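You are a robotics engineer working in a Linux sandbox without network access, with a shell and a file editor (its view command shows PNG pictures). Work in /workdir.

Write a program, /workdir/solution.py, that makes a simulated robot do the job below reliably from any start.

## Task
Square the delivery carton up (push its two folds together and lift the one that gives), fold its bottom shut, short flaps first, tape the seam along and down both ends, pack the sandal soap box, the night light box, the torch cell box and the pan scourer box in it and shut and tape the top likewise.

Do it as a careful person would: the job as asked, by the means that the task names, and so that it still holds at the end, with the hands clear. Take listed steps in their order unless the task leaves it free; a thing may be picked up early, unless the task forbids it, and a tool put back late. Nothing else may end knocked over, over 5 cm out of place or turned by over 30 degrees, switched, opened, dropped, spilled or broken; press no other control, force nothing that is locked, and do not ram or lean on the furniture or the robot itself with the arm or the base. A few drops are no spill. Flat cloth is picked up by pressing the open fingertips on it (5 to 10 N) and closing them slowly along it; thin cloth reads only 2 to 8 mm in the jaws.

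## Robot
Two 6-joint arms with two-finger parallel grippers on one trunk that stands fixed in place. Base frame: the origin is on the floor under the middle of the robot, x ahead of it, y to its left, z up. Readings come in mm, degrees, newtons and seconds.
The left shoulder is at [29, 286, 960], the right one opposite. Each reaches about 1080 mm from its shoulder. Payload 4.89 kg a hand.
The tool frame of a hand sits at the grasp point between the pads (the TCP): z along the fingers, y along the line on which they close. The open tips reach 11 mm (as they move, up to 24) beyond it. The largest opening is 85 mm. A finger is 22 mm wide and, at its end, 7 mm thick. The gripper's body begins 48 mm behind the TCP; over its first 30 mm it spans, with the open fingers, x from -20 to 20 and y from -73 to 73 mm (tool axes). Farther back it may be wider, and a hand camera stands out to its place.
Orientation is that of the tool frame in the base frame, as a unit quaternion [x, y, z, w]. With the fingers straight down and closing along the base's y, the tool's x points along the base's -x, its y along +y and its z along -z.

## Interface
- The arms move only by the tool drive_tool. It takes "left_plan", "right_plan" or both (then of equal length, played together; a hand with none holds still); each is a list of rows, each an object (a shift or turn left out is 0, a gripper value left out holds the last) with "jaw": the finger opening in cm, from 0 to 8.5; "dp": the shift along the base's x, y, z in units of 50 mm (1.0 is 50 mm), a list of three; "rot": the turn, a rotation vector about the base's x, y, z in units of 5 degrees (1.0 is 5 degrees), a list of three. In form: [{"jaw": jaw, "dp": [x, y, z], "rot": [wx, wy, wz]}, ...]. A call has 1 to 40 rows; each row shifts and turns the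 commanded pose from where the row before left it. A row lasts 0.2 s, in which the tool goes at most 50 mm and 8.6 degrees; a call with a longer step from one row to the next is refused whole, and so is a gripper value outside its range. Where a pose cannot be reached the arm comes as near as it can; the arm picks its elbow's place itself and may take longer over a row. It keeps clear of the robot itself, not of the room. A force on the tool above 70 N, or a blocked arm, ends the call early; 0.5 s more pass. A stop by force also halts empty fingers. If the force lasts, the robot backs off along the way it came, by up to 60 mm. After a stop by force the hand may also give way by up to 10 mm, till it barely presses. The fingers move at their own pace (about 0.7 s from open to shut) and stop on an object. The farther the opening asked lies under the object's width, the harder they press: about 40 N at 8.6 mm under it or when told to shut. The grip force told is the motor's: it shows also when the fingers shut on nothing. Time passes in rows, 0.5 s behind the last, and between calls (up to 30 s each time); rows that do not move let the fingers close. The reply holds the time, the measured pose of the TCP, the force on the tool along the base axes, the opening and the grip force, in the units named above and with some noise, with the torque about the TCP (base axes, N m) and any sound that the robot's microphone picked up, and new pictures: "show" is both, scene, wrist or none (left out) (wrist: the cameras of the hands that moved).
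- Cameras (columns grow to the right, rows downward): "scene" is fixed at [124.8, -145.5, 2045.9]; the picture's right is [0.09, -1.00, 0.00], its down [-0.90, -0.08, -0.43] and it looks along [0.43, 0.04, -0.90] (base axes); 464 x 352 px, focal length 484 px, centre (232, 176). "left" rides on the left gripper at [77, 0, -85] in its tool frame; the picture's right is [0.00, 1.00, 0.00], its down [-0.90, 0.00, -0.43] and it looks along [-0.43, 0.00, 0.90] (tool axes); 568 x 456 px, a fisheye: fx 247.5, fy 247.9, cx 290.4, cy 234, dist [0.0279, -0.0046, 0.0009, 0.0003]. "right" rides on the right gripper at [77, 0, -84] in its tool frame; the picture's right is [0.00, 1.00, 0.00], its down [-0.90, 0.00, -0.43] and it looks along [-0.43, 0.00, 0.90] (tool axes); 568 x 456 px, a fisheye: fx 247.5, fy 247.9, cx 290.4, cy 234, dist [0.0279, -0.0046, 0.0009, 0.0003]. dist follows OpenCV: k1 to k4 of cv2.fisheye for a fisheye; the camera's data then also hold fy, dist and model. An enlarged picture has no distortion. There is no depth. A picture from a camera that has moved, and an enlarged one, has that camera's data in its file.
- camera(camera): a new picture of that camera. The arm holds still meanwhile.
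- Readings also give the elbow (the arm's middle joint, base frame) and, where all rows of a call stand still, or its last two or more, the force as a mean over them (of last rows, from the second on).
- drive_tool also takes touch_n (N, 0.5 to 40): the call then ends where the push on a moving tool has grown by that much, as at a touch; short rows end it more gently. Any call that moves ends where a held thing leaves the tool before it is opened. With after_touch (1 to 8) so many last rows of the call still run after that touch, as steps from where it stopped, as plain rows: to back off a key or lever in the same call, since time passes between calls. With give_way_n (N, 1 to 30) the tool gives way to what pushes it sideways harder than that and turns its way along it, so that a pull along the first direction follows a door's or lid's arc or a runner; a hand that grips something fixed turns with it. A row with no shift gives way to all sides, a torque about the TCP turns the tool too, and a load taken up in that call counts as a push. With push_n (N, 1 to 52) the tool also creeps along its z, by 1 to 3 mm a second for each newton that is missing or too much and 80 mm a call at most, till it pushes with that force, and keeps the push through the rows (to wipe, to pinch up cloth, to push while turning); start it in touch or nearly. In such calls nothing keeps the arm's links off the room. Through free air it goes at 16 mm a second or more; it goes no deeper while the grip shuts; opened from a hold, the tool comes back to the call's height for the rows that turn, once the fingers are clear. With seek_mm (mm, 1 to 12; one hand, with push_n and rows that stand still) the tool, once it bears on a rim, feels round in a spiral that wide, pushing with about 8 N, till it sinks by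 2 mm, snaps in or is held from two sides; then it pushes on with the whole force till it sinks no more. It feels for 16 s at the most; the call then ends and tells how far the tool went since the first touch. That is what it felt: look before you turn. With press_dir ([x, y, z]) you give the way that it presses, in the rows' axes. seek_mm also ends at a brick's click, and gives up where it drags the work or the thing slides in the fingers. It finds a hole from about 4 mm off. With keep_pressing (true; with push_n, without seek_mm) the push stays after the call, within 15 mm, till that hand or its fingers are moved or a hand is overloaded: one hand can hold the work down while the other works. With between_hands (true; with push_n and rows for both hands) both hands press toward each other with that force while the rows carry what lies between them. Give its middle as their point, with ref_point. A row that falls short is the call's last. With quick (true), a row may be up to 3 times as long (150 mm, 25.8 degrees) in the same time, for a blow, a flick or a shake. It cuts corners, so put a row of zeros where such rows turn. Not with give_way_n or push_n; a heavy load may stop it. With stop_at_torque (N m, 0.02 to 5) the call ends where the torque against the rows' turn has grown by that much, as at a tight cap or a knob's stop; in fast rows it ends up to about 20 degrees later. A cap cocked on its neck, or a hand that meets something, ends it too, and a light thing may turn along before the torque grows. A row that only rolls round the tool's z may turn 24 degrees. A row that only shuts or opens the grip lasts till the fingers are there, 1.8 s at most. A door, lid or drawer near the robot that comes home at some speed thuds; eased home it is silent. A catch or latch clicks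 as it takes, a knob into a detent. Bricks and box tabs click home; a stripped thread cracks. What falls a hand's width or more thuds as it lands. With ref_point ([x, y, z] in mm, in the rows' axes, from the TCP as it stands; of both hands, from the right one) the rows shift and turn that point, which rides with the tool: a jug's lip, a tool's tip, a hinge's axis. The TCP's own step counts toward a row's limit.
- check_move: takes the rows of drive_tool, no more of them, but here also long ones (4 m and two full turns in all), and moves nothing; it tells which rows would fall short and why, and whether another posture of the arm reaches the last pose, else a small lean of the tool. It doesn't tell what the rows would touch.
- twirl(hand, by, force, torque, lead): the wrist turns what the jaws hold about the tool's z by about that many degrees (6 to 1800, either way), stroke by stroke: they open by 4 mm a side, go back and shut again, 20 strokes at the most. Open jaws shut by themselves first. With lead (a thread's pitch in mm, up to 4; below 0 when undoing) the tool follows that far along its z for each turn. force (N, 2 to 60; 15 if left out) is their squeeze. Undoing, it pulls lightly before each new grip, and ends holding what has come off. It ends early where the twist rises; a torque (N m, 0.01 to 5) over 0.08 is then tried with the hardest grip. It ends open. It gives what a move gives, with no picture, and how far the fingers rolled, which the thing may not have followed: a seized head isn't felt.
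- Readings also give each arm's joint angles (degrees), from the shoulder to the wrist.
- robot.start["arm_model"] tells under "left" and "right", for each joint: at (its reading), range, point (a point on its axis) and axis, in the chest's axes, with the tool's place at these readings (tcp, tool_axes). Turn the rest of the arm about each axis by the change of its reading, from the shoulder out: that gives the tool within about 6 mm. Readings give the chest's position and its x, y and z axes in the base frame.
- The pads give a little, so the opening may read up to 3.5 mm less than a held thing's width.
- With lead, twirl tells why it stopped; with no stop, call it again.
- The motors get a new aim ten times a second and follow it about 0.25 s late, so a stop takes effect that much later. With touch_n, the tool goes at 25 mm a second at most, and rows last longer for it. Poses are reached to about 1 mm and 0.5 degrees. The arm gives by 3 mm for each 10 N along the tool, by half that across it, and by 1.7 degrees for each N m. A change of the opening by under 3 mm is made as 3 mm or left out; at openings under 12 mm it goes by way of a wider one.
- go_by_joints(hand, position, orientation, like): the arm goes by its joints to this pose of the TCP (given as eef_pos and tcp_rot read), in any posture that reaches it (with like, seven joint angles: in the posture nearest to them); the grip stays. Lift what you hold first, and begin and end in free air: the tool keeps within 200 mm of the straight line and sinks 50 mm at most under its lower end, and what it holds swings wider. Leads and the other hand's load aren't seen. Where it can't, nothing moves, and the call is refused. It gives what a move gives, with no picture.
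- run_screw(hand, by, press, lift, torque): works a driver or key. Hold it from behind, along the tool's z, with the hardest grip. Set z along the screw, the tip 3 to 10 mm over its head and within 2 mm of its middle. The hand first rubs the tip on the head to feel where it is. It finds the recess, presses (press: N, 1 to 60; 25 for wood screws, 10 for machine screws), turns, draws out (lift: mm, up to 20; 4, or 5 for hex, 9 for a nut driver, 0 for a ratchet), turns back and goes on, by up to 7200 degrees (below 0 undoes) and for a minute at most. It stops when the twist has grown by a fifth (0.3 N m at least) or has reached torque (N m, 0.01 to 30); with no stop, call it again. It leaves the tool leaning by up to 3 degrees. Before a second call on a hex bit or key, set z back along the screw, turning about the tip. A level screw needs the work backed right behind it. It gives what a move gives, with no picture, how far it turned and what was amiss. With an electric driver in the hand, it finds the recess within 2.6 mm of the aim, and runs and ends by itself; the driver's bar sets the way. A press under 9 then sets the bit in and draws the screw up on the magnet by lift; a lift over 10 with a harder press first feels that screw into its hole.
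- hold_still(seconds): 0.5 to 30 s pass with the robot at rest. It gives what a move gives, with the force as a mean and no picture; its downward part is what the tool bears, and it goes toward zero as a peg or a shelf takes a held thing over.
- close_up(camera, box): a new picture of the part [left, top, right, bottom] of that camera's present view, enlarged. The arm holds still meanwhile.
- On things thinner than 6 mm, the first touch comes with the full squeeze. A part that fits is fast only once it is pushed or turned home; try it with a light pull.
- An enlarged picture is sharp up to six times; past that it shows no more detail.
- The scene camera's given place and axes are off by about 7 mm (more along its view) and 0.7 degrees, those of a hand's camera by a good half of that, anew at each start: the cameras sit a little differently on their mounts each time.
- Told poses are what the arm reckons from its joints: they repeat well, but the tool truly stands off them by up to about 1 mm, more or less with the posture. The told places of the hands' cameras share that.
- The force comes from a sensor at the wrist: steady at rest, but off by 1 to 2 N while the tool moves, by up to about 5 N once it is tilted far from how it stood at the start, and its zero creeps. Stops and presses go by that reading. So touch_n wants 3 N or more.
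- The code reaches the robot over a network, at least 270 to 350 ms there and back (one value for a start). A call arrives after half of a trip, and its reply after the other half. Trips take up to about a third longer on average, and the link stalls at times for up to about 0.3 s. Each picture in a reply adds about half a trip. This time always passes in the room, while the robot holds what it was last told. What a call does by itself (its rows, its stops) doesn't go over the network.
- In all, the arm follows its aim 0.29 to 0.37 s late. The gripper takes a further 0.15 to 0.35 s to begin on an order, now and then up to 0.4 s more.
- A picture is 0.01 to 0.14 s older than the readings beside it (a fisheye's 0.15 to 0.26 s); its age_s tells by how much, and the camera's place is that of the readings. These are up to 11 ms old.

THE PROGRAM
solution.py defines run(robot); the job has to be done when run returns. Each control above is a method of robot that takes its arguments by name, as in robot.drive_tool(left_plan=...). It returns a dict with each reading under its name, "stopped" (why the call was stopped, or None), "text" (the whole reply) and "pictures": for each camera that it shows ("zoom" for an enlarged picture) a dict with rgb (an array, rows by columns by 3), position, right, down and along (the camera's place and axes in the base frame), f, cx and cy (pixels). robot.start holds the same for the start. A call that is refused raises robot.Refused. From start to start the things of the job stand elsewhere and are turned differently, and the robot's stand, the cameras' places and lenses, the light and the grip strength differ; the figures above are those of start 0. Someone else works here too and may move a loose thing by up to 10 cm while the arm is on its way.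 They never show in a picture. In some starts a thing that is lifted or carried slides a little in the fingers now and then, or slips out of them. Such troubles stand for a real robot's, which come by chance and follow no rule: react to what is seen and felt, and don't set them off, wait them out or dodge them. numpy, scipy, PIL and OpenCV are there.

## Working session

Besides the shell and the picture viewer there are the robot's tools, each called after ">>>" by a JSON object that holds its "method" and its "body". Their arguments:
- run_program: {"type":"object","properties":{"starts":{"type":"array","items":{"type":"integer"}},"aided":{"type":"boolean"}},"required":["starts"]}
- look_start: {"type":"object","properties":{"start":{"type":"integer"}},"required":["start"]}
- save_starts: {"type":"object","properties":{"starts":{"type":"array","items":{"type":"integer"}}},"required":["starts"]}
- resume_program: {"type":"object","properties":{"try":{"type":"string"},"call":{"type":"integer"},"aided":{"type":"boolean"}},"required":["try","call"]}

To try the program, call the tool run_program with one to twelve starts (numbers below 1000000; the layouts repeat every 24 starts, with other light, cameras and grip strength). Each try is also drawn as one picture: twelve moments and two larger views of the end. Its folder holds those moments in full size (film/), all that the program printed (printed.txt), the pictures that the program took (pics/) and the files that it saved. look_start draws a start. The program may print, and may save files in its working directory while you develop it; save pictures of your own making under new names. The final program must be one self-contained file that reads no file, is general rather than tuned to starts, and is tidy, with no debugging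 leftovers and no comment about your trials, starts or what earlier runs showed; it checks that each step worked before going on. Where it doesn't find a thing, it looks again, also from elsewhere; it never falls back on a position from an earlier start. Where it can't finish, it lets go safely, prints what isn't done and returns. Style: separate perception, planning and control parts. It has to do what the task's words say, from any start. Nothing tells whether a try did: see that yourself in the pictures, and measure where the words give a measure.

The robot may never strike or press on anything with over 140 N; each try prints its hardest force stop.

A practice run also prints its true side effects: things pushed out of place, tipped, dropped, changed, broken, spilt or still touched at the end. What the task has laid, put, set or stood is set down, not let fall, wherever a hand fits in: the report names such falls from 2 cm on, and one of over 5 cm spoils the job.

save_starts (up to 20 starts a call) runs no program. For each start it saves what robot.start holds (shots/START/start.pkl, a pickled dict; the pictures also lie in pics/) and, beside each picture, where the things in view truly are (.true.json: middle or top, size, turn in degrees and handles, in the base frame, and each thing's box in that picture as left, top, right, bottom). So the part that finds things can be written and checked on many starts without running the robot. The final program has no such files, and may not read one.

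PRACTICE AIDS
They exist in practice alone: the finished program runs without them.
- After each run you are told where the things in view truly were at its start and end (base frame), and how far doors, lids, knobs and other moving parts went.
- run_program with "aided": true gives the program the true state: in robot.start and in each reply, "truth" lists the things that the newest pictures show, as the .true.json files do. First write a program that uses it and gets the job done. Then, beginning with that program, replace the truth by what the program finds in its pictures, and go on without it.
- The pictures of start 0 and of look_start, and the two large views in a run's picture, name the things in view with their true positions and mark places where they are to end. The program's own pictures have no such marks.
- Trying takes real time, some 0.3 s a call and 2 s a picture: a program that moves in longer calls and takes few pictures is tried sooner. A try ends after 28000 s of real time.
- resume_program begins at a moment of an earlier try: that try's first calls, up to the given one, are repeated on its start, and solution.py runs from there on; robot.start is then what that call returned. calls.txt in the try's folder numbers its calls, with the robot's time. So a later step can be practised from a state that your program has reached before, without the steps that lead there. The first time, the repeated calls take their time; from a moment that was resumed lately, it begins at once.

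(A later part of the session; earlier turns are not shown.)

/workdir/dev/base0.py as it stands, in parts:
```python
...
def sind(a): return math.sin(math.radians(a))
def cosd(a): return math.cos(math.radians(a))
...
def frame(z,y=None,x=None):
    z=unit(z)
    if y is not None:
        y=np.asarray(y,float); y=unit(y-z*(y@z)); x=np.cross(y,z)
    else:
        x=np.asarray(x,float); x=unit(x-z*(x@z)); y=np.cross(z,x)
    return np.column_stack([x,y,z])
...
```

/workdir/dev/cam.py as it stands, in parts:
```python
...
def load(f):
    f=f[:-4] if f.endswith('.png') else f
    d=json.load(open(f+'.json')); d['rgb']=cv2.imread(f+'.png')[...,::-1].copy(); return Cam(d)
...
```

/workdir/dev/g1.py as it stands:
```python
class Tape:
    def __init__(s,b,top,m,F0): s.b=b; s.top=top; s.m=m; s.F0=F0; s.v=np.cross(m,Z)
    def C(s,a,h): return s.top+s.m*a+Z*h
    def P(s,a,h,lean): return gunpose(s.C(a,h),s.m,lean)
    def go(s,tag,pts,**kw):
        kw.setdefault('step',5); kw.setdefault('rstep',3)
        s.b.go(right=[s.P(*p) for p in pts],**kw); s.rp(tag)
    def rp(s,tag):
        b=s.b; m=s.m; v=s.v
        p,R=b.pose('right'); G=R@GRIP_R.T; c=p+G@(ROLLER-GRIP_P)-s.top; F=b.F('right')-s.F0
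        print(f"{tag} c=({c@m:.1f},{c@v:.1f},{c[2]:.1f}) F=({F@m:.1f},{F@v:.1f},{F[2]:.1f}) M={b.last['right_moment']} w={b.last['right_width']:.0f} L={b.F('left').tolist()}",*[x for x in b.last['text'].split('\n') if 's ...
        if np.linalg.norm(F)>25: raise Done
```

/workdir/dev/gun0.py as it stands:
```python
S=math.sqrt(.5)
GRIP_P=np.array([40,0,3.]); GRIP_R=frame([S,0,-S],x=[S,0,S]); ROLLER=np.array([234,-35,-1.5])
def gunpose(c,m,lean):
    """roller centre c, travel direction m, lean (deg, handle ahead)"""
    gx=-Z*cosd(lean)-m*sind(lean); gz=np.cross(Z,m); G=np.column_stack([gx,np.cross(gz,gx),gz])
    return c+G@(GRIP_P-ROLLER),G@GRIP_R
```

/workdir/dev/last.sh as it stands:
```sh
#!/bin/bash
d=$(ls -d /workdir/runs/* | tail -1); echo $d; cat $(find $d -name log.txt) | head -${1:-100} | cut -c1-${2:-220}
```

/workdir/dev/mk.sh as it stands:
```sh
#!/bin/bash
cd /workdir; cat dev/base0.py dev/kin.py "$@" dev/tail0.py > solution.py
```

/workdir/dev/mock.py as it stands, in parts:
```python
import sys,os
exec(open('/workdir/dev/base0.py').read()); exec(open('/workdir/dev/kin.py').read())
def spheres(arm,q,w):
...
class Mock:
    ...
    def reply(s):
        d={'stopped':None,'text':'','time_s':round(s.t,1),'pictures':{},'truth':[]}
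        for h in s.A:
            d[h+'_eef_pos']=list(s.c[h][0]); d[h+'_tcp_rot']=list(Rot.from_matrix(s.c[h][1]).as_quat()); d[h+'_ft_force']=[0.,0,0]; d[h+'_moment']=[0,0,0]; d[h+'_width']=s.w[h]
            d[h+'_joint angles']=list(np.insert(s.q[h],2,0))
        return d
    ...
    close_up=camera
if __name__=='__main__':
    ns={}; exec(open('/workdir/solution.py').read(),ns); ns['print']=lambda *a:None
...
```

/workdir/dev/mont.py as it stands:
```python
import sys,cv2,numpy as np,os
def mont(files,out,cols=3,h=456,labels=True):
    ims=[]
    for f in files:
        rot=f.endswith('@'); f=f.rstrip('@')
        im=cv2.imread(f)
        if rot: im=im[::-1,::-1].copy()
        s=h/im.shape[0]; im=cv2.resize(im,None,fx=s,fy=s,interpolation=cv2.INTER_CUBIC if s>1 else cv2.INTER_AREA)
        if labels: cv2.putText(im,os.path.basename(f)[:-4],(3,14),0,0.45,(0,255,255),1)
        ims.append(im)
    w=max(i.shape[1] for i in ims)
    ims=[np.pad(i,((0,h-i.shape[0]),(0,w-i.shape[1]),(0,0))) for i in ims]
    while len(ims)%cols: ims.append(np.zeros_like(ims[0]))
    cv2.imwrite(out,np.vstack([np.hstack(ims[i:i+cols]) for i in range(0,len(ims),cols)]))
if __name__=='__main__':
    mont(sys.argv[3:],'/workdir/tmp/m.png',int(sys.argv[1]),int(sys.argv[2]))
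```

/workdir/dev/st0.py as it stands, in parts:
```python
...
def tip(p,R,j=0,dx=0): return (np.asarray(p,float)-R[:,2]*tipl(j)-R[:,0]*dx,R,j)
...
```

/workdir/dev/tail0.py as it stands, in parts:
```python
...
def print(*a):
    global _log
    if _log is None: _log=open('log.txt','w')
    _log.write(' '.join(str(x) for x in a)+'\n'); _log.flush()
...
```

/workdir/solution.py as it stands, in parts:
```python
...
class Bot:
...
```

View /workdir/tmp/m.png

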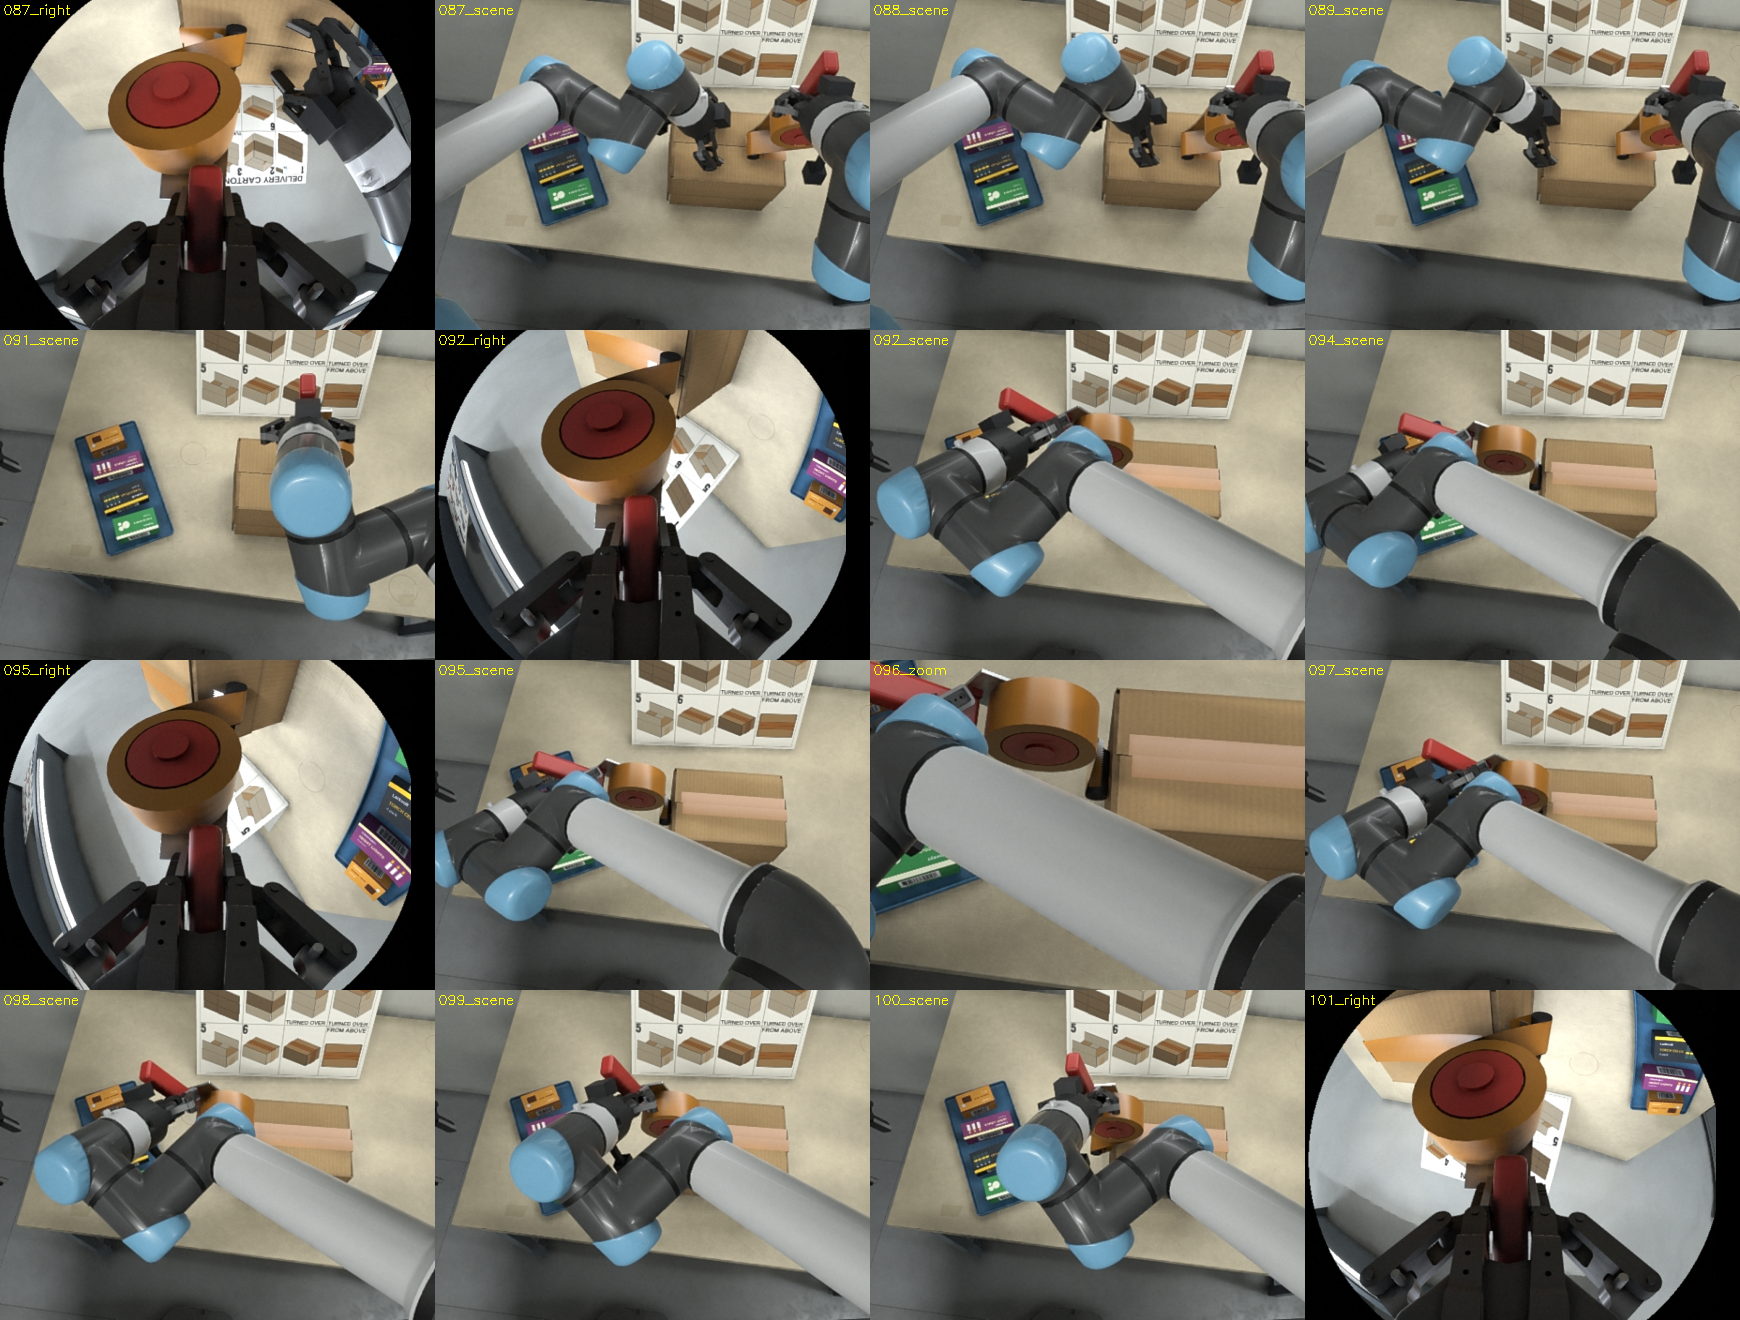

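```bash
cd /workdir
python3 - <<'E'
import cv2,numpy as np
ims=[]
for f,box in(('087_right',(180,0,380,130)),('092_right',(150,0,350,130)),('095_right',(150,0,350,130)),('101_right',(130,0,380,160))):
    im=cv2.imread(f'runs/019_start1/pics/{f}.png')[box[1]:box[3],box[0]:box[2]]
    ims.append(cv2.resize(im,(600,390),interpolation=cv2.INTER_CUBIC))
cv2.imwrite('tmp/m.png',np.vstack([np.hstack(ims[:2]),np.hstack(ims[2:])]))
E
cat runs/019*/calls.txt | tail -21 | tr '\n' ';'; cat runs/019*/printed.txt | head
```

```text
56 243.3 s drive_tool;57 245.5 s drive_tool;58 247.3 s drive_tool;59 250.3 s drive_tool;60 256.7 s drive_tool;61 258.9 s drive_tool;62 261.4 s drive_tool;63 263.9 s drive_tool;64 266.9 s drive_tool;65 270.6 s drive_tool;66 275.0 s drive_tool;67 281.3 s drive_tool;68 288.1 s drive_tool;69 290.1 s drive_tool;70 292.2 s drive_tool;71 292.9 s close_up;72 295.9 s drive_tool;73 298.4 s drive_tool;74 300.9 s drive_tool;75 303.5 s drive_tool;76 304.2 s camera;
```

View /workdir/tmp/m.png

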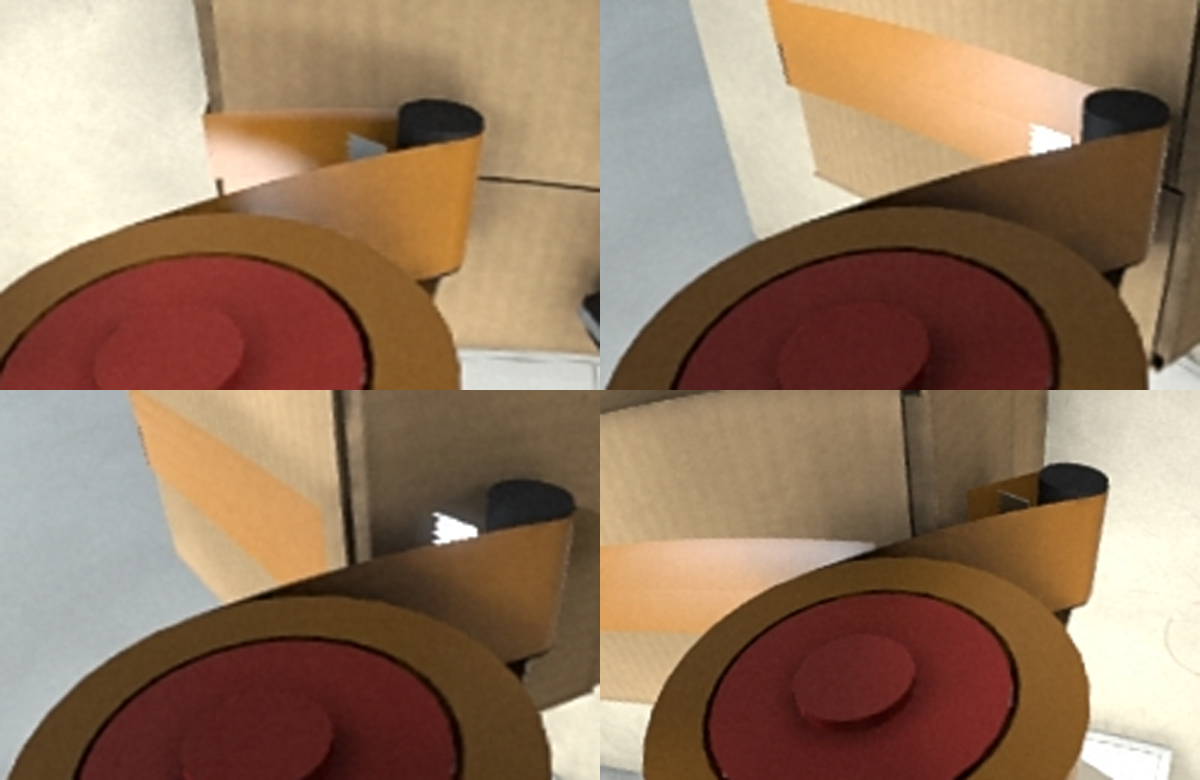

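```bash
cd /workdir
python3 - <<'E'
import pickle,numpy as np
np.set_printoptions(precision=3,suppress=True,linewidth=200)
for s in(1,12):
    st=pickle.load(open(f'shots/{s}/start.pkl','rb'))
    print(st['chest position'],st['chest axes'])
    for h in('left','right'):
        m=st['arm_model'][h]
        for k in m: print(h,k,np.array(m[k]).tolist())
        if s==12: break
for s in range(24):
    st=pickle.load(open(f'shots/{s}/start.pkl','rb'))
    print(s,st['chest position'],np.round(st['left_eef_pos']),np.round(st['right_eef_pos']),np.round(st['left_tcp_rot'],1),np.round(st['pictures']['scene']['position']),round(st['pictures']['scene']['f']))
E
```

```text
[-0.2, -0.2, 960.0] [[1.0, -0.0004, 0.0], [0.0004, 1.0, 0.0], [0.0, 0.0, 1.0]]
left at [11.79, 6.14, 0.0, 106.56, 112.67, 89.99, 11.8]
left range [[-170.0, 170.0], [-95.0, 112.0], [0.0, 0.0], [2.0, 164.0], [-66.0, 273.0], [-170.0, 170.0], [-175.0, 175.0]]
left point [[60.0, 420.0, 0.0], [31.8, 284.9, 0.0], [31.8, 284.9, 0.0], [103.0, 403.9, 422.6], [457.1, 330.0, 271.3], [431.1, 205.6, 271.3], [528.9, 185.2, 171.3]]
left axis [[0.0, 0.0, -1.0], [0.2043, 0.9789, 0.0], [0.0, 0.0, 0.0], [0.2043, 0.9789, 0.0], [-0.2043, -0.9789, 0.0], [0.9789, -0.2043, -0.0005], [0.0006, 0.0001, 1.0]]
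left slides [False, False, False, False, False, False, False]
left tcp [528.9, 185.2, 29.2]
left tool_axes [[-1.0, -0.0001, 0.0006], [-0.0001, 1.0, -0.0001], [-0.0006, -0.0001, -1.0]]
right at [-5.25, 15.33, 0.0, 90.77, 106.12, 89.96, -5.22]
right range [[-170.0, 170.0], [-95.0, 112.0], [0.0, 0.0], [2.0, 164.0], [-66.0, 273.0], [-170.0, 170.0], [-175.0, 175.0]]
right point [[60.0, -420.0, 0.0], [72.6, -282.6, 0.0], [72.6, -282.6, 0.0], [172.5, -423.3, 409.9], [547.6, -457.8, 301.2], [559.2, -331.3, 301.2], [658.8, -340.4, 201.2]]
right axis [[0.0, 0.0, 1.0], [0.0915, 0.9958, 0.0], [0.0, 0.0, 0.0], [0.0915, 0.9958, 0.0], [-0.0915, -0.9958, 0.0], [-0.9958, 0.0915, -0.0003], [0.0004, 0.0007, -1.0]]
right slides [False, False, False, False, False, False, False]
right tcp [658.8, -340.3, 59.2]
right tool_axes [[-1.0, 0.0005, -0.0004], [0.0005, 1.0, 0.0007], [0.0004, 0.0007, -1.0]]
[-0.1, -0.1, 960.1] [[1.0, -0.0004, 0.0], [0.0004, 1.0, 0.0], [0.0, 0.0, 1.0]]
left at [7.95, 13.06, 0.0, 92.45, 105.51, 90.02, 7.96]
left range [[-170.0, 170.0], [-95.0, 112.0], [0.0, 0.0], [2.0, 164.0], [-66.0, 273.0], [-170.0, 170.0], [-175.0, 175.0]]
left point [[60.0, 420.0, 0.0], [40.9, 283.3, 0.0], [40.9, 283.3, 0.0], [154.1, 399.8, 414.0], [528.2, 347.5, 309.2], [510.7, 221.8, 309.2], [609.7, 208.0, 209.2]]
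left axis [[0.0, 0.0, -1.0], [0.1383, 0.9904, 0.0], [0.0, 0.0, 0.0], [0.1383, 0.9904, 0.0], [-0.1383, -0.9904, 0.0], [0.9904, -0.1383, 0.0001], [-0.0001, -0.0004, 1.0]]
left slides [False, False, False, False, False, False, False]
left tcp [609.7, 208.0, 67.2]
left tool_axes [[-1.0, -0.0002, -0.0001], [-0.0002, 1.0, 0.0004], [0.0001, 0.0004, -1.0]]
0 [-0.0, 0.1, 959.9] [ 640.  148. 1017.] [ 491. -346.  982.] [0. 1. 0. 0.] [ 125. -146. 2046.] 484
1 [-0.2, -0.2, 960.0] [529. 185. 989.] [ 659. -340. 1019.] [0. 1. 0. 0.] [ 178.  -64. 1703.] 454
2 [0.1, 0.2, 959.8] [ 499.  389. 1076.] [559. -41. 984.] [0. 1. 0. 0.] [ 202.  210. 1740.] 337
3 [0.1, 0.0, 960.1] [ 622.  374. 1011.] [ 545. -130. 1078.] [0. 1. 0. 0.] [ 157. -199. 1738.] 351
4 [-0.1, 0.1, 959.9] [661. 209. 974.] [ 517. -217. 1032.] [0. 1. 0. 0.] [ 217.  191. 1528.] 387
5 [0.1, 0.2, 959.9] [656. 188. 975.] [ 495. -262. 1080.] [0. 1. 0. 0.] [ 502.  -22. 1783.] 362
6 [0.1, -0.0, 960.0] [ 545.  129. 1024.] [ 666. -398. 1067.] [0. 1. 0. 0.] [ 395. -294. 1740.] 394
7 [0.1, 0.2, 960.0] [ 608.  203. 1013.] [ 623. -348. 1028.] [-0.  1. -0.  0.] [ 246.   31. 1715.] 396
8 [0.0, -0.0, 960.0] [ 606.  270. 1021.] [ 513. -228. 1021.] [-0.  1.  0. -0.] [ 375.  -32. 1714.] 391
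9 [0.1, 0.1, 959.9] [ 546.  128. 1011.] [ 626. -364. 1078.] [ 0.  1. -0.  0.] [ 460. -232. 1756.] 384
10 [-0.2, 0.1, 960.0] [ 547.  119. 1062.] [ 634. -356.  979.] [-0.  1.  0. -0.] [ 116.  -37. 1761.] 411
11 [0.2, -0.1, 960.0] [ 649.  159. 1058.] [ 677. -277.  978.] [0. 1. 0. 0.] [ 702. -281. 1730.] 349
12 [-0.1, -0.1, 960.1] [ 610.  208. 1027.] [ 694. -382. 1067.] [0. 1. 0. 0.] [ 830. -819. 1408.] 403
13 [-0.1, 0.0, 960.1] [ 642.   82. 1001.] [ 449. -470. 1082.] [0. 1. 0. 0.] [ 225. -103. 1769.] 454
14 [-0.1, 0.0, 959.9] [ 546.  128. 1065.] [ 568. -277. 1056.] [0. 1. 0. 0.] [ 404.   -6. 1763.] 436
15 [0.1, -0.1, 960.1] [722. 298. 996.] [ 593. -237. 1024.] [ 0.  1.  0. -0.] [ 206.  134. 1771.] 377
16 [0.0, 0.0, 959.9] [ 546.  129. 1050.] [ 663. -325. 1061.] [-0.  1.  0.  0.] [ 648. -117. 1754.] 340
17 [0.2, -0.1, 960.0] [ 550.  108. 1011.] [ 642. -475. 1072.] [0. 1. 0. 0.] [   4.   17. 2082.] 484
18 [0.1, -0.1, 959.9] [ 583.  198. 1034.] [ 579. -362.  986.] [-0.  1.  0.  0.] [ 561.  -76. 1726.] 360
19 [-0.0, 0.0, 960.1] [ 549.  113. 1008.] [ 687. -395. 1070.] [0. 1. 0. 0.] [ 740. -451. 1741.] 398
20 [-0.1, 0.1, 960.0] [ 552.   98. 1076.] [ 518. -295. 1078.] [0. 1. 0. 0.] [  62.  112. 2061.] 484
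21 [0.1, -0.0, 959.9] [ 598.  131. 1056.] [ 596. -294. 1050.] [0. 1. 0. 0.] [ 542.   38. 1752.] 418
22 [-0.1, 0.1, 960.0] [ 617.  165. 1010.] [ 638. -341. 1041.] [ 0.  1. -0.  0.] [ 653. -346. 1774.] 387
23 [0.1, -0.0, 960.1] [581. 195. 982.] [ 547. -247. 1077.] [ 0.  1. -0.  0.] [ 449.   88. 1739.] 361
```

```bash
cd /workdir && cat > dev/vk.py <<'E'
# vectorised kinematics
LIM=np.array([[-170,170],[-95,112],[2,164],[-66,273],[-170,170],[-175,175]],float)
def dot(a,b): return (a*b).sum(-1)
def vik(hand,p,R):
    """joint angles, reach slack (mm) and link points for poses p[...,3], R[...,3,3]"""
    M=np.array([1,-1 if hand=='left' else 1,1.])
    B=np.array([60,-420,960.]); z=R[...,2]*M; x=R[...,0]*M
    W=p*M-242*z; d=W-B; r=np.hypot(d[...,0],d[...,1])
    q1=np.arctan2(d[...,1],d[...,0])-np.arcsin(np.minimum(134/r,1))
    o=np.zeros_like(q1); e=np.stack([np.cos(q1),np.sin(q1),o],-1); n=np.stack([-np.sin(q1),np.cos(q1),o],-1)
    w=np.cross(z,n); w/=np.linalg.norm(w,axis=-1,keepdims=True)+1e-9
    q5=np.arccos(np.clip(dot(z,n),-1,1)); P5=W-100*w
    rho=dot(P5-B,e); ze=P5[...,2]-B[2]; D=np.hypot(rho,ze)
    q3=np.arccos(np.clip((D*D-425**2-392**2)/(2*425*392),-1,1))
    q2=np.arctan2(rho,ze)-np.arctan2(392*np.sin(q3),425+392*np.cos(q3))
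    q4=q2+q3-np.arctan2(-w[...,2],dot(w,e))
    q6=np.arctan2(dot(x,np.cross(w,z)),-dot(x,w))
    q=np.degrees(np.stack([q1,q2,q3,q4,q5,q6],-1))
    slack=np.minimum.reduce([817-D,D-130,r-150,(q[...,4]-10)*4,(168-q[...,4])*4,(q[...,3]+64)*4,(271-q[...,3])*4,(173-np.abs(q[...,5]))*4])
    E=B+425*(e*np.sin(q2)[...,None]+Z*np.cos(q2)[...,None])
    pts=dict(S=(B+138*n)*M,E1=(E+138*n)*M,E2=(E+7*n)*M,W1=(P5-127*n)*M,P5=P5*M,W=W*M,w=w*M,n=n*M,B=(B+0*n)*M)
    return q,slack,pts
def hand_balls(j):
    out=[(0,0,-75,25),(80,0,-98,19),(55,0,-112,10),(-38,0,-100,20)]+[(0,0,-k,41) for k in(125,165,205,242,258)]
    for s in(-1,1): out+=[(0,s*(j/2+3),8,10),(0,s*(j/2+5),-10,11),(0,s*(j/2+15),-32,15),(0,s*(42+j/7),-65,19)]
    return np.array(out,float)
def balls(hand,p,R,local):
    q,slack,k=vik(hand,p,R); C=[];r=[]
    def cap(a,b,ra,rb,n):
        for t in np.linspace(0,1,n): C.append(a+(b-a)*t); r.append(ra+(rb-ra)*t)
    cap(k['S'],k['E1'],64,62,6); cap(k['E2'],k['W1'],60,44,8); cap(k['W1'],k['P5'],45,43,3); cap(k['P5']-15*k['w'],k['W'],43,42,3)
    C=np.concatenate([np.stack(C,-2),p[...,None,:]+np.einsum('...ij,kj->...ki',R,local[:,:3])],-2)
    return q,slack,C,np.r_[r,local[:,3]]
def gap(Ca,ra,Cb,rb):
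    return (np.linalg.norm(Ca[...,:,None,:]-Cb[...,None,:,:],axis=-1)-ra[:,None]-rb[None,:]).min((-1,-2))
def selfgap(C,r):
    g=gap(C[...,:5,:],r[:5],C[...,17:,:],r[17:])
    t=np.hypot(np.hypot(C[...,8:,0],np.maximum(np.abs(C[...,8:,1])-420,0)),np.maximum(C[...,8:,2]-900,0))-90-r[8:]
    return np.minimum(g,t.min(-1))
E
cat > dev/s1.py <<'E'
exec(open('/workdir/dev/base0.py').read()); exec(open('/workdir/dev/vk.py').read()); exec(open('/workdir/dev/st0.py').read())
import sys
st=pickle.load(open('/workdir/shots/1/start.pkl','rb'))
for h in('left','right'):
    print(vik(h,np.array(st[h+'_eef_pos']),Rot.from_quat(st[h+'_tcp_rot']).as_matrix())[0],st[h+'_joint angles'])
ROLLER=np.array([234,-35,-1.5]); GP=np.array([40,0,3.])
GB=np.array([(-40,0,0,20),(0,0,0,20),(60,0,0,20),(130,23,0,58),(180,-10,0,35),(225,-28,0,32)],float)
def setup(g):
    GR=frame([cosd(g),0,-sind(g)],x=[sind(g),0,cosd(g)])
    loc=np.vstack([hand_balls(22),np.c_[(GB[:,:3]-GP)@GR,GB[:,3]]])
    def gp(c,m,lean):
        gx=-Z*cosd(lean)-m*sind(lean); gz=np.cross(Z,m); G=np.column_stack([gx,np.cross(gz,gx),gz])
        return c+G@(GP-ROLLER),G@GR
    return gp,loc
def stack(ps): return np.array([p[0] for p in ps]),np.array([p[1] for p in ps])
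def evalc(top,az,g,l0):
    gp,loc=setup(g); m=np.array([cosd(az),sind(az),0]); s=np.cross(Z,m)
    A=[gp(top+m*a+Z*h,m,l) for a,h,l in((-135,-55,l0),(-125,10,l0),(-60,12,l0))]
    B=[gp(top+m*a+Z*h,m,l) for a,h,l in((100,12,50),(126,0,52),(126,-55,52),(130,-55,20))]
    q,sl,C,r=balls('right',*stack(A+B),loc); right=min(sl.min(),selfgap(C,r).min())
    ca=[(a,t,sg) for a in(40,70,95) for t in(0,15,30,45) for sg in(1,-1)]
    P=[tip(top+m*a+Z*11*sind(t),frame(-Z*cosd(t)-m*sind(t),x=m*sg),70) for a,t,sg in ca]
    q,sl,CL,rl=balls('left',*stack(P),hand_balls(70))
    sa=np.minimum.reduce([sl,selfgap(CL,rl),gap(CL[:,None],rl,C[None,:3],r).min(1)])
    cb=[(a,b,t,z) for a in(-70,0) for b in(-50,0) for t in(20,35,50) for z in range(0,360,30)]
    P=[]
    for a,b,t,z in cb:
        d=np.array([cosd(z),sind(z),0]); P.append(tip(top+m*a+s*b+Z*8,frame(-Z*cosd(t)-d*sind(t),x=d),20))
    q,sl,CL,rl=balls('left',*stack(P),hand_balls(20))
    sb=np.minimum.reduce([sl,selfgap(CL,rl),gap(CL[:,None],rl,C[None,3:],r).min(1)])
    return right,sa.max(),sb.max(),ca[sa.argmax()],cb[sb.argmax()]
if __name__=='__main__':
  for g in(45,):
    for c in((400,-260),(480,-240),(600,-240),(730,-240)):
        print('g',g,c)
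        for az in range(75,286,15):
            o=''
            for zt in(918,843):
                r=max((evalc(np.array([*c,zt],float),az,g,l0)+(l0,) for l0 in(-15,10)),key=lambda r:min(r[:3]))
                o+=f'   {r[0]:5.0f}{r[1]:5.0f}{r[2]:5.0f} {r[3]}{r[4]} {r[5]}'.replace(', ',',').ljust(52)
            print(az,o)
E
python3 dev/s1.py
```

```text
[ 11.8   6.1 106.6 112.7  90.   11.8] [11.8, 6.1, 0.0, 106.6, 112.7, 90.0, 11.8]
[ -5.3  15.3  90.8 106.1  90.   -5.3] [-5.2, 15.3, 0.0, 90.8, 106.1, 90.0, -5.2]
g 45 (400, -260)
75       26  128  -22 (95,45,1)(0,0,50,240) 10                0  128  -17 (95,45,1)(0,-50,35,30) 10        
90       17  132   -2 (95,45,1)(-70,0,20,60) -15             17  130    3 (95,30,1)(-70,0,20,60) -15       
105       55  132    1 (95,45,1)(0,-50,50,30) -15             29  132   19 (95,45,1)(0,-50,20,30) -15       
120       46  119   65 (95,30,1)(-70,-50,20,60) -15          -29  119   76 (95,30,1)(-70,-50,20,30) -15     
135       17   94   83 (70,15,1)(-70,-50,50,60) -15          -56   93   90 (70,15,1)(-70,-50,20,30) -15     
150      -17   89  104 (95,0,1)(-70,-50,50,60) -15           -68   89  107 (95,0,1)(-70,-50,20,30) -15      
165      -57   68  120 (70,0,1)(-70,-50,50,60) -15           -85   75  122 (70,0,1)(-70,-50,20,30) -15      
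180     -127   61  120 (40,0,1)(-70,-50,50,60) -15          -127   67  120 (70,0,1)(-70,-50,50,60) -15      
195      -40   61   84 (40,0,1)(-70,-50,50,90) -15           -40   61   89 (40,0,1)(-70,-50,50,90) -15      
210      -53   50  134 (40,0,1)(-70,-50,50,30) -15           -64   61  134 (40,0,1)(-70,-50,50,30) -15      
225      -36   30  134 (40,0,1)(-70,-50,35,60) -15           -37   41  134 (70,0,1)(-70,-50,35,60) -15      
240       23   21  134 (95,0,1)(-70,-50,50,90) -15            23   33  134 (40,30,1)(-70,-50,50,90) -15     
255       69   17  137 (70,15,1)(-70,-50,50,90) -15           69   22  137 (95,15,1)(-70,-50,50,90) -15     
270       74  -30  134 (40,30,1)(-70,-50,50,90) -15           74  -28  134 (40,30,1)(-70,-50,50,90) -15     
285       49  -47  130 (95,0,1)(-70,-50,50,90) -15            49  -44  130 (95,0,1)(-70,-50,50,90) -15      
g 45 (480, -240)
75       34  132  -12 (95,45,1)(-70,0,50,150) -15            -4  132  -26 (95,45,1)(0,-50,50,240) -15      
90       56  132   -8 (95,45,1)(0,-50,20,60) -15             48  132    7 (95,45,1)(0,-50,20,30) -15       
105       59  132   -4 (95,45,1)(0,-50,50,60) -15             55  132    4 (95,45,1)(0,0,20,240) -15        
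120       42  132   62 (95,45,1)(-70,-50,50,60) -15          -17  132   62 (95,45,1)(-70,-50,50,60) -15     
135        3  130   83 (95,45,1)(-70,-50,50,60) -15          -63  130   83 (95,30,1)(-70,-50,50,60) -15     
150      -15  128  104 (95,15,1)(-70,-50,50,60) -15          -88  128  104 (95,15,1)(-70,-50,50,60) -15     
165      -44  107  120 (95,0,1)(-70,-50,50,60) -15          -111  107  120 (95,0,1)(-70,-50,50,60) -15      
180     -122   88  109 (70,0,1)(-70,-50,50,60) -15          -122   90  107 (95,0,1)(-70,-50,50,60) -15      
195      -50   61   89 (40,0,1)(-70,-50,50,60) -15           -73   79   87 (70,0,1)(-70,-50,50,30) -15      
210      -28   47  131 (40,0,1)(-70,-50,35,60) -15           -58   61  131 (40,0,1)(-70,-50,35,60) -15      
225       -2   20  134 (40,0,1)(-70,-50,35,60) -15            -2   45  134 (40,0,1)(-70,-50,35,60) -15      
240       26    5  134 (40,30,1)(-70,-50,50,90) 10            26   36  134 (40,30,1)(-70,-50,50,90) -15     
255       42    1  137 (95,0,1)(-70,-50,50,90) -15            52   30  137 (70,15,1)(-70,-50,50,90) -15     
270       57  -16  134 (70,15,1)(-70,-50,50,120) -15          72  -13  134 (70,15,1)(-70,-50,50,120) -15    
285       44  -43  137 (40,0,1)(-70,-50,50,120) -15           44  -41  134 (95,0,1)(-70,-50,35,120) -15     
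g 45 (600, -240)
75       57  132   -1 (95,45,1)(-70,0,50,150) -15            57  132   -5 (95,45,1)(-70,-50,50,210) -15    
90       58  132  -23 (95,45,1)(0,-50,50,60) -15             58  132  -22 (95,45,1)(0,-50,50,60) -15       
105       76  132  -13 (95,45,1)(0,0,20,60) -15               76  132  -10 (95,45,1)(0,-50,35,60) -15       
120      107  132   19 (95,45,1)(0,-50,50,60) -15             76  132   27 (95,45,1)(-70,-50,50,60) -15     
135       62  132   46 (95,45,1)(-70,-50,20,90) -15           29  132   52 (95,45,1)(-70,0,50,60) -15       
150       38  132   62 (95,45,1)(-70,-50,50,90) -15            1  132   65 (95,45,1)(-70,-50,20,90) -15     
165      -49  107   83 (95,0,1)(-70,-50,50,90) -15          -211  123   83 (95,15,1)(-70,-50,50,90) -15     
180       -2   79  104 (70,0,1)(-70,-50,50,90) -15           -23   91  104 (95,0,1)(-70,-50,50,90) -15      
195       48  100  121 (95,15,1)(-70,-50,50,90) 10            33  109  121 (95,15,1)(-70,-50,50,90) 10      
210       19   64  126 (40,30,1)(-70,-50,50,90) 10            19   76  127 (70,30,1)(-70,-50,35,60) 10      
225      -27   33  131 (70,0,1)(-70,-50,35,60) 10            -27   38  134 (70,15,1)(-70,-50,35,60) 10      
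240        9    4  134 (40,0,1)(-70,-50,50,90) 10              9    4  134 (40,0,1)(-70,-50,50,90) 10       
255       -5  -27  137 (70,0,1)(-70,-50,50,90) 10             -5  -27  137 (70,0,1)(-70,-50,50,90) 10       
270      -24  -42  134 (70,0,1)(-70,-50,50,120) 10            -1  -36  134 (95,0,1)(-70,-50,50,120) -15     
285      -10  -45  137 (70,0,1)(-70,-50,50,120) -15           14  -45  137 (40,15,1)(-70,-50,50,120) -15    
g 45 (730, -240)
75       46   75    6 (95,45,1)(-70,-50,50,180) -15          55   85    9 (95,45,1)(-70,-50,50,180) -15    
90       66  132  -31 (95,45,1)(-70,-50,50,180) -15          66  132  -35 (95,45,1)(0,-50,50,60) -15       
105       97  132  -33 (95,45,1)(0,-50,35,90) -15             97  132  -29 (95,45,1)(0,-50,20,90) -15       
120      147  132   -4 (95,45,1)(-70,-50,50,90) -15          147  132   -4 (95,45,1)(-70,-50,50,90) -15     
135      127  132   22 (95,45,1)(-70,-50,50,90) -15          136  132   28 (95,45,1)(-70,-50,50,90) -15     
150       53  132   34 (95,45,1)(-70,-50,50,90) -15           81  132   40 (95,45,1)(-70,-50,50,90) -15     
165       64  128   51 (95,45,1)(-70,-50,35,120) 10           50  128   56 (95,45,1)(-70,-50,50,90) 10      
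180       56  105   70 (95,30,1)(-70,-50,50,90) 10            26  121   76 (95,45,1)(-70,-50,50,90) 10      
195      -21   62   91 (40,45,1)(-70,-50,50,90) 10           -21   78   98 (70,45,1)(-70,-50,50,90) 10      
210      -13  -11  114 (95,15,1)(-70,-50,50,90) 10            18   17  121 (70,45,1)(-70,-50,50,90) 10      
225      -48  -42  130 (40,0,1)(-70,-50,50,90) 10            -18  -26  130 (40,0,1)(-70,-50,50,90) 10       
240      -73  -52  134 (40,0,1)(-70,-50,50,90) 10            -42  -37  134 (40,0,1)(-70,-50,50,90) 10       
255      -85  -61  136 (40,0,1)(-70,-50,50,90) 10            -55  -46  136 (40,0,1)(-70,-50,50,90) 10       
270      -86  -69  134 (40,0,1)(-70,-50,50,120) 10           -55  -54  134 (40,0,1)(-70,-50,50,120) 10      
285     -132  -75  137 (40,0,1)(-70,-50,50,120) -15         -111  -60  137 (40,0,1)(-70,-50,50,120) -15     
```

```bash
cd /workdir
cat > dev/e9.py <<'E'
def run(robot):
    b=Bot(robot); u=np.array([cosd(-97),sind(-97),0]); v=np.cross(Z,u); m=-u
    top=np.array([517,-252,918.7])
    T=Tape(b,top,m,np.array([1.1,0.6,-3.3]))
    def z(): robot.close_up(camera='right',box=[170,0,400,150])
    z()
    for h in(25,60,120):
        T.go(f'lift{h}',[(-45,h,0)]); z()
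    print(b.last['text'])
    T.go('down',[(-45,20,0),(-45,10,0)]); T.go('roll',[(-25,10,0)]); z()
    T.go('back',[(-55,10,0)])
    for l in(-25,-38,-46,-52,-58):
        T.go(f'tip{l}',[(-55,9,l)]); z()
    T.go('off',[(-55,60,-30)]); z()
    T.go('wall',[(-150,60,-25),(-150,-55,-25)],step=20); z()
    T.go('wall',[(-130,-55,-25)])
    T.go('press',[(-130,-55,-25)]*1,push_n=7,press_dir=list(m)); print(b.last['text'])
    T.go('up',[(-117,-35,-25)]); z()
E
dev/mk.sh dev/st0.py dev/st1.py dev/st2.py dev/gun0.py dev/g1.py dev/e9.py; sed -i 's/    T.go(.up.,\[(-117,-35,-25)\]); z()/    b.go(right=[(b.cmd["right"][0]+Z*30,None)],step=3,push_n=7,press_dir=list(m)); T.rp("up"); z()/' solution.py; tail -14 solution.py | head -4
```

```text
    T.go('off',[(-55,60,-30)]); z()
    T.go('wall',[(-150,60,-25),(-150,-55,-25)],step=20); z()
    T.go('wall',[(-130,-55,-25)])
    T.go('press',[(-130,-55,-25)]*1,push_n=7,press_dir=list(m)); print(b.last['text'])
```

>>> {"method": "resume_program", "body": {"try": "runs/019_start1", "call": 62, "aided": false}}

```text
start 1: the program ran to its end; ended at 316 s after 29 calls; force stops 0; side effects: delivery box back bottom is still touched; delivery box front bottom is still touched; tape gun is still touched; picture: runs/020_start1/film.png
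truly, at the start (base frame, mm): delivery carton middle [514.0, -161.0, 742.0], turned -90.0 degrees; sandal soap box middle [696.0, 161.0, 760.0], turned 111.0 degrees; delivery carton inside top [469.0, -161.0, 818.0], turned -90.0 degrees; night light box middle [624.0, 129.0, 762.0], turned 106.0 degrees; torch cell box middle [547.0, 112.0, 758.0], turned 110.0 degrees; pan scourer box middle [476.0, 80.0, 763.0], turned 105.0 degrees; picking tray middle [586.0, 121.0, 747.0], turned 108.0 degrees; delivery carton back top flap middle [602.0, -311.0, 751.0], turned to 0.0 degrees (shut 90.0, open 0.0); carton leaflet middle [856.0, -277.0, 873.0], turned -94.0 degrees; delivery carton back wall middle [514.0, -311.0, 751.0], turned to 178.0 degrees (shut 90.0, open 0.0); delivery carton front top flap middle [603.0, -161.0, 742.0], turned to 0.0 degrees (shut 90.0, open 0.0); delivery carton left top flap middle [599.0, -126.0, 748.0], turned to 0.0 degrees (shut 90.0, open 0.0); delivery carton back bottom flap middle [425.0, -311.0, 751.0], turned to 0.0 degrees (shut 90.0, open 0.0); delivery carton left wall middle [514.0, -126.0, 748.0], turned to 2.0 degrees (shut 90.0, open 0.0); red tape gun middle [490.0, -603.0, 769.0], turned 25.0 degrees; delivery carton front bottom flap middle [425.0, -161.0, 742.0], turned to 0.0 degrees (shut 90.0, open 0.0)
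truly, at the end (base frame, mm): delivery carton middle [442.0, -243.0, 866.0], turned -97.0 degrees; sandal soap box middle [697.0, 165.0, 760.0], turned 111.0 degrees; delivery carton inside top [518.0, -252.0, 911.0], turned -97.0 degrees; night light box middle [625.0, 133.0, 762.0], turned 106.0 degrees; torch cell box middle [548.0, 117.0, 758.0], turned 110.0 degrees; pan scourer box middle [476.0, 87.0, 763.0], turned 105.0 degrees; delivery carton back bottom flap middle [557.0, -253.0, 917.0], turned to 90.5 degrees (shut 90.0, open 0.0); delivery carton front bottom flap middle [480.0, -247.0, 917.0], turned to 90.7 degrees (shut 90.0, open 0.0); delivery carton left bottom flap middle [528.0, -177.0, 910.0], turned to 94.4 degrees (shut 90.0, open 0.0); red tape gun middle [487.0, -476.0, 996.0], turned 83.0 degrees; delivery carton right bottom flap middle [508.0, -323.0, 907.0], turned to 98.7 degrees (shut 90.0, open 0.0); delivery carton back wall middle [595.0, -257.0, 866.0], turned to 88.6 degrees (shut 90.0, open 0.0); delivery carton left wall middle [532.0, -139.0, 866.0], turned to 91.4 degrees (shut 90.0, open 0.0); delivery carton right wall middle [505.0, -361.0, 866.0], turned to 91.4 degrees (shut 90.0, open 0.0); delivery carton front top flap middle [442.0, -243.0, 778.0], turned to -0.2 degrees (shut 90.0, open 0.0); delivery carton left top flap middle [532.0, -139.0, 782.0], turned to -0.0 degrees (shut 90.0, open 0.0)
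truly, parts that move: delivery carton back top flap turns from 90 (shut) to 0 (open) degrees: 0 at the start, 0 to 1.2 on the way, 1.2 at the end; delivery carton back wall turns from 90 (shut) to 0 (open) degrees: 178 at the start, 88.5 to 178 on the way, 88.6 at the end; delivery carton front top flap turns from 90 (shut) to 0 (open) degrees: 0 at the start, -0.3 to 0.4 on the way, -0.2 at the end; delivery carton left top flap turns from 90 (shut) to 0 (open) degrees: 0 at the start, 0 to 0 on the way, -0 at the end; delivery carton back bottom flap turns from 90 (shut) to 0 (open) degrees: 0 at the start, 0 to 90.5 on the way, 90.5 at the end; delivery carton left wall turns from 90 (shut) to 0 (open) degrees: 2 at the start, 2 to 91.5 on the way, 91.4 at the end; delivery carton front bottom flap turns from 90 (shut) to 0 (open) degrees: 0 at the start, 0 to 90.7 on the way, 90.7 at the end; delivery carton left bottom flap turns from 90 (shut) to 0 (open) degrees: 93.3 at the start, 93.3 to 94.4 on the way, 94.4 at the end
```

```bash
cd /workdir && dev/last.sh 90 190 | grep -v '^left_\|^chest\|^right_[etjwm]'; python3 dev/mont.py 5 230 $(ls runs/020*/pics/*zoom.png)
```

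```text
/workdir/runs/020_start1
lift25 c=(-46.1,-0.2,21.3) F=(0.6,-1.0,-0.8) M=[-0.04, 0.07, -0.14] w=22 L=[1.1, -1.0, 23.8]
lift60 c=(-46.2,-0.4,56.0) F=(-1.0,-0.1,-1.2) M=[0.15, 0.08, 0.0] w=22 L=[1.0, -0.9, 24.0]
lift120 c=(-45.8,0.3,116.2) F=(0.0,-0.8,-0.9) M=[0.02, 0.06, -0.07] w=22 L=[0.5, -1.0, 24.2] heard: snap
time_s: 271.0
right_ft_force: [0.3, 0.7, -4.2]
right_finger_force: 31.1
right joints allow a turn about the tool's z of: [170.0, -170.0]
heard: snap
down c=(-45.9,1.1,13.5) F=(-2.0,-0.5,16.3) M=[0.18, 0.18, -0.09] w=22 L=[1.1, -1.4, 24.0] heard: rip
roll c=(-26.7,1.1,13.7) F=(-2.9,-0.3,16.0) M=[0.26, 0.16, 0.0] w=22 L=[1.3, -1.2, 23.6] heard: rip
back c=(-50.4,0.8,13.5) F=(1.8,-0.5,13.7) M=[0.94, 0.08, -0.11] w=22 L=[0.9, -1.2, 23.5] heard: rip
tip-25 c=(-49.7,2.1,12.3) F=(1.2,-1.4,9.5) M=[0.97, -0.12, -0.13] w=22 L=[1.0, -0.9, 23.9]
tip-38 c=(-51.9,1.6,11.9) F=(0.2,-1.8,7.4) M=[1.14, -0.23, -0.01] w=22 L=[0.6, -0.8, 23.8]
tip-46 c=(-52.7,1.9,11.8) F=(-0.2,-2.8,8.8) M=[0.87, -0.19, -0.04] w=22 L=[1.5, -1.1, 23.3] heard: snap
tip-52 c=(-54.3,2.1,14.6) F=(-6.1,-1.3,14.2) M=[1.11, -0.06, -0.08] w=22 L=[0.7, -1.0, 23.4]
tip-58 c=(-58.1,4.0,16.8) F=(-12.0,-0.6,18.8) M=[1.18, -0.09, -0.24] w=23 L=[0.1, 0.3, 23.9]
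off c=(-55.8,-0.6,56.6) F=(-0.2,-1.1,-0.6) M=[-0.16, 0.06, -0.09] w=22 L=[1.1, -0.9, 23.4]
wall c=(-149.7,-0.9,-58.7) F=(-0.1,-1.4,0.4) M=[-0.17, 0.14, -0.11] w=22 L=[0.3, -0.1, 24.0]
wall c=(-130.0,-0.8,-58.3) F=(-0.1,-1.1,-0.8) M=[-0.12, 0.03, -0.11] w=22 L=[0.8, -0.3, 23.9]
press c=(-128.6,-1.3,-58.3) F=(-0.6,-0.6,-0.6) M=[-0.11, 0.08, -0.03] w=22 L=[0.6, -0.1, 23.9]
time_s: 312.4
right_ft_force: [0.4, 0.1, -3.9]
right_finger_force: 30.6
right joints allow a turn about the tool's z of: [200.0, -140.0]
up c=(-121.2,-0.9,-29.8) F=(-4.0,-1.0,-0.7) M=[-0.68, 0.1, -0.04] w=22 L=[0.8, -0.6, 23.5]
```

View /workdir/tmp/m.png

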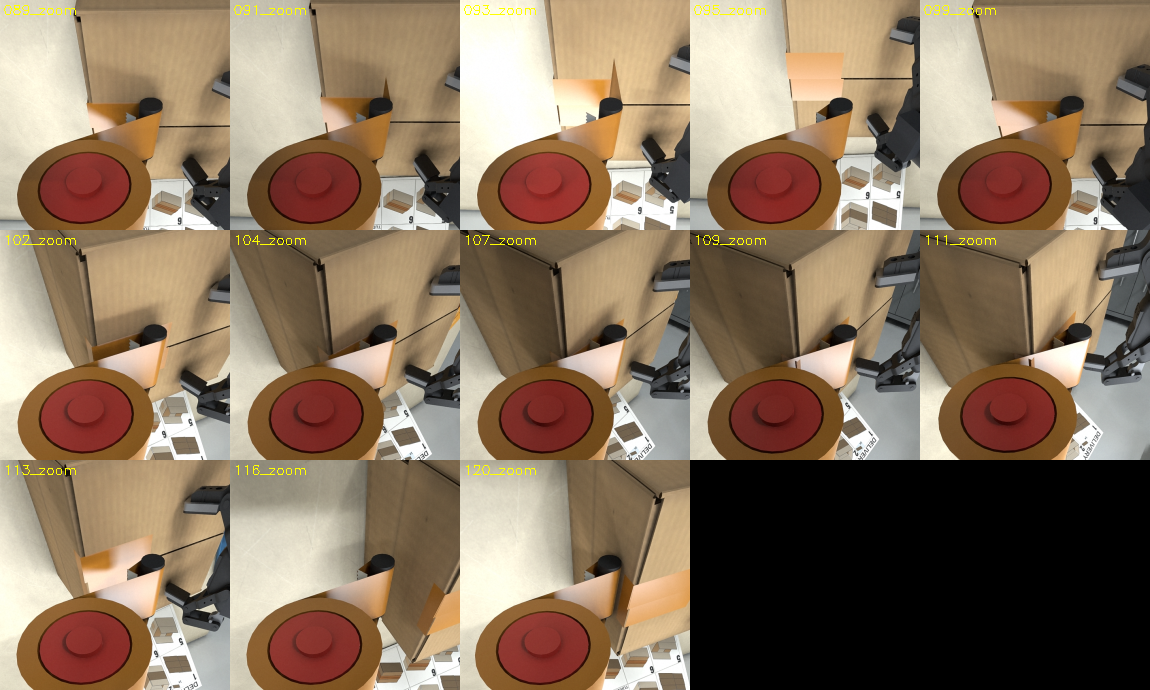

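```bash
cd /workdir
python3 dev/mont.py 6 240 $(for s in $(seq 0 23); do echo shots/$s/pics/000_scene.png; done)
```

```text
(no output)
```

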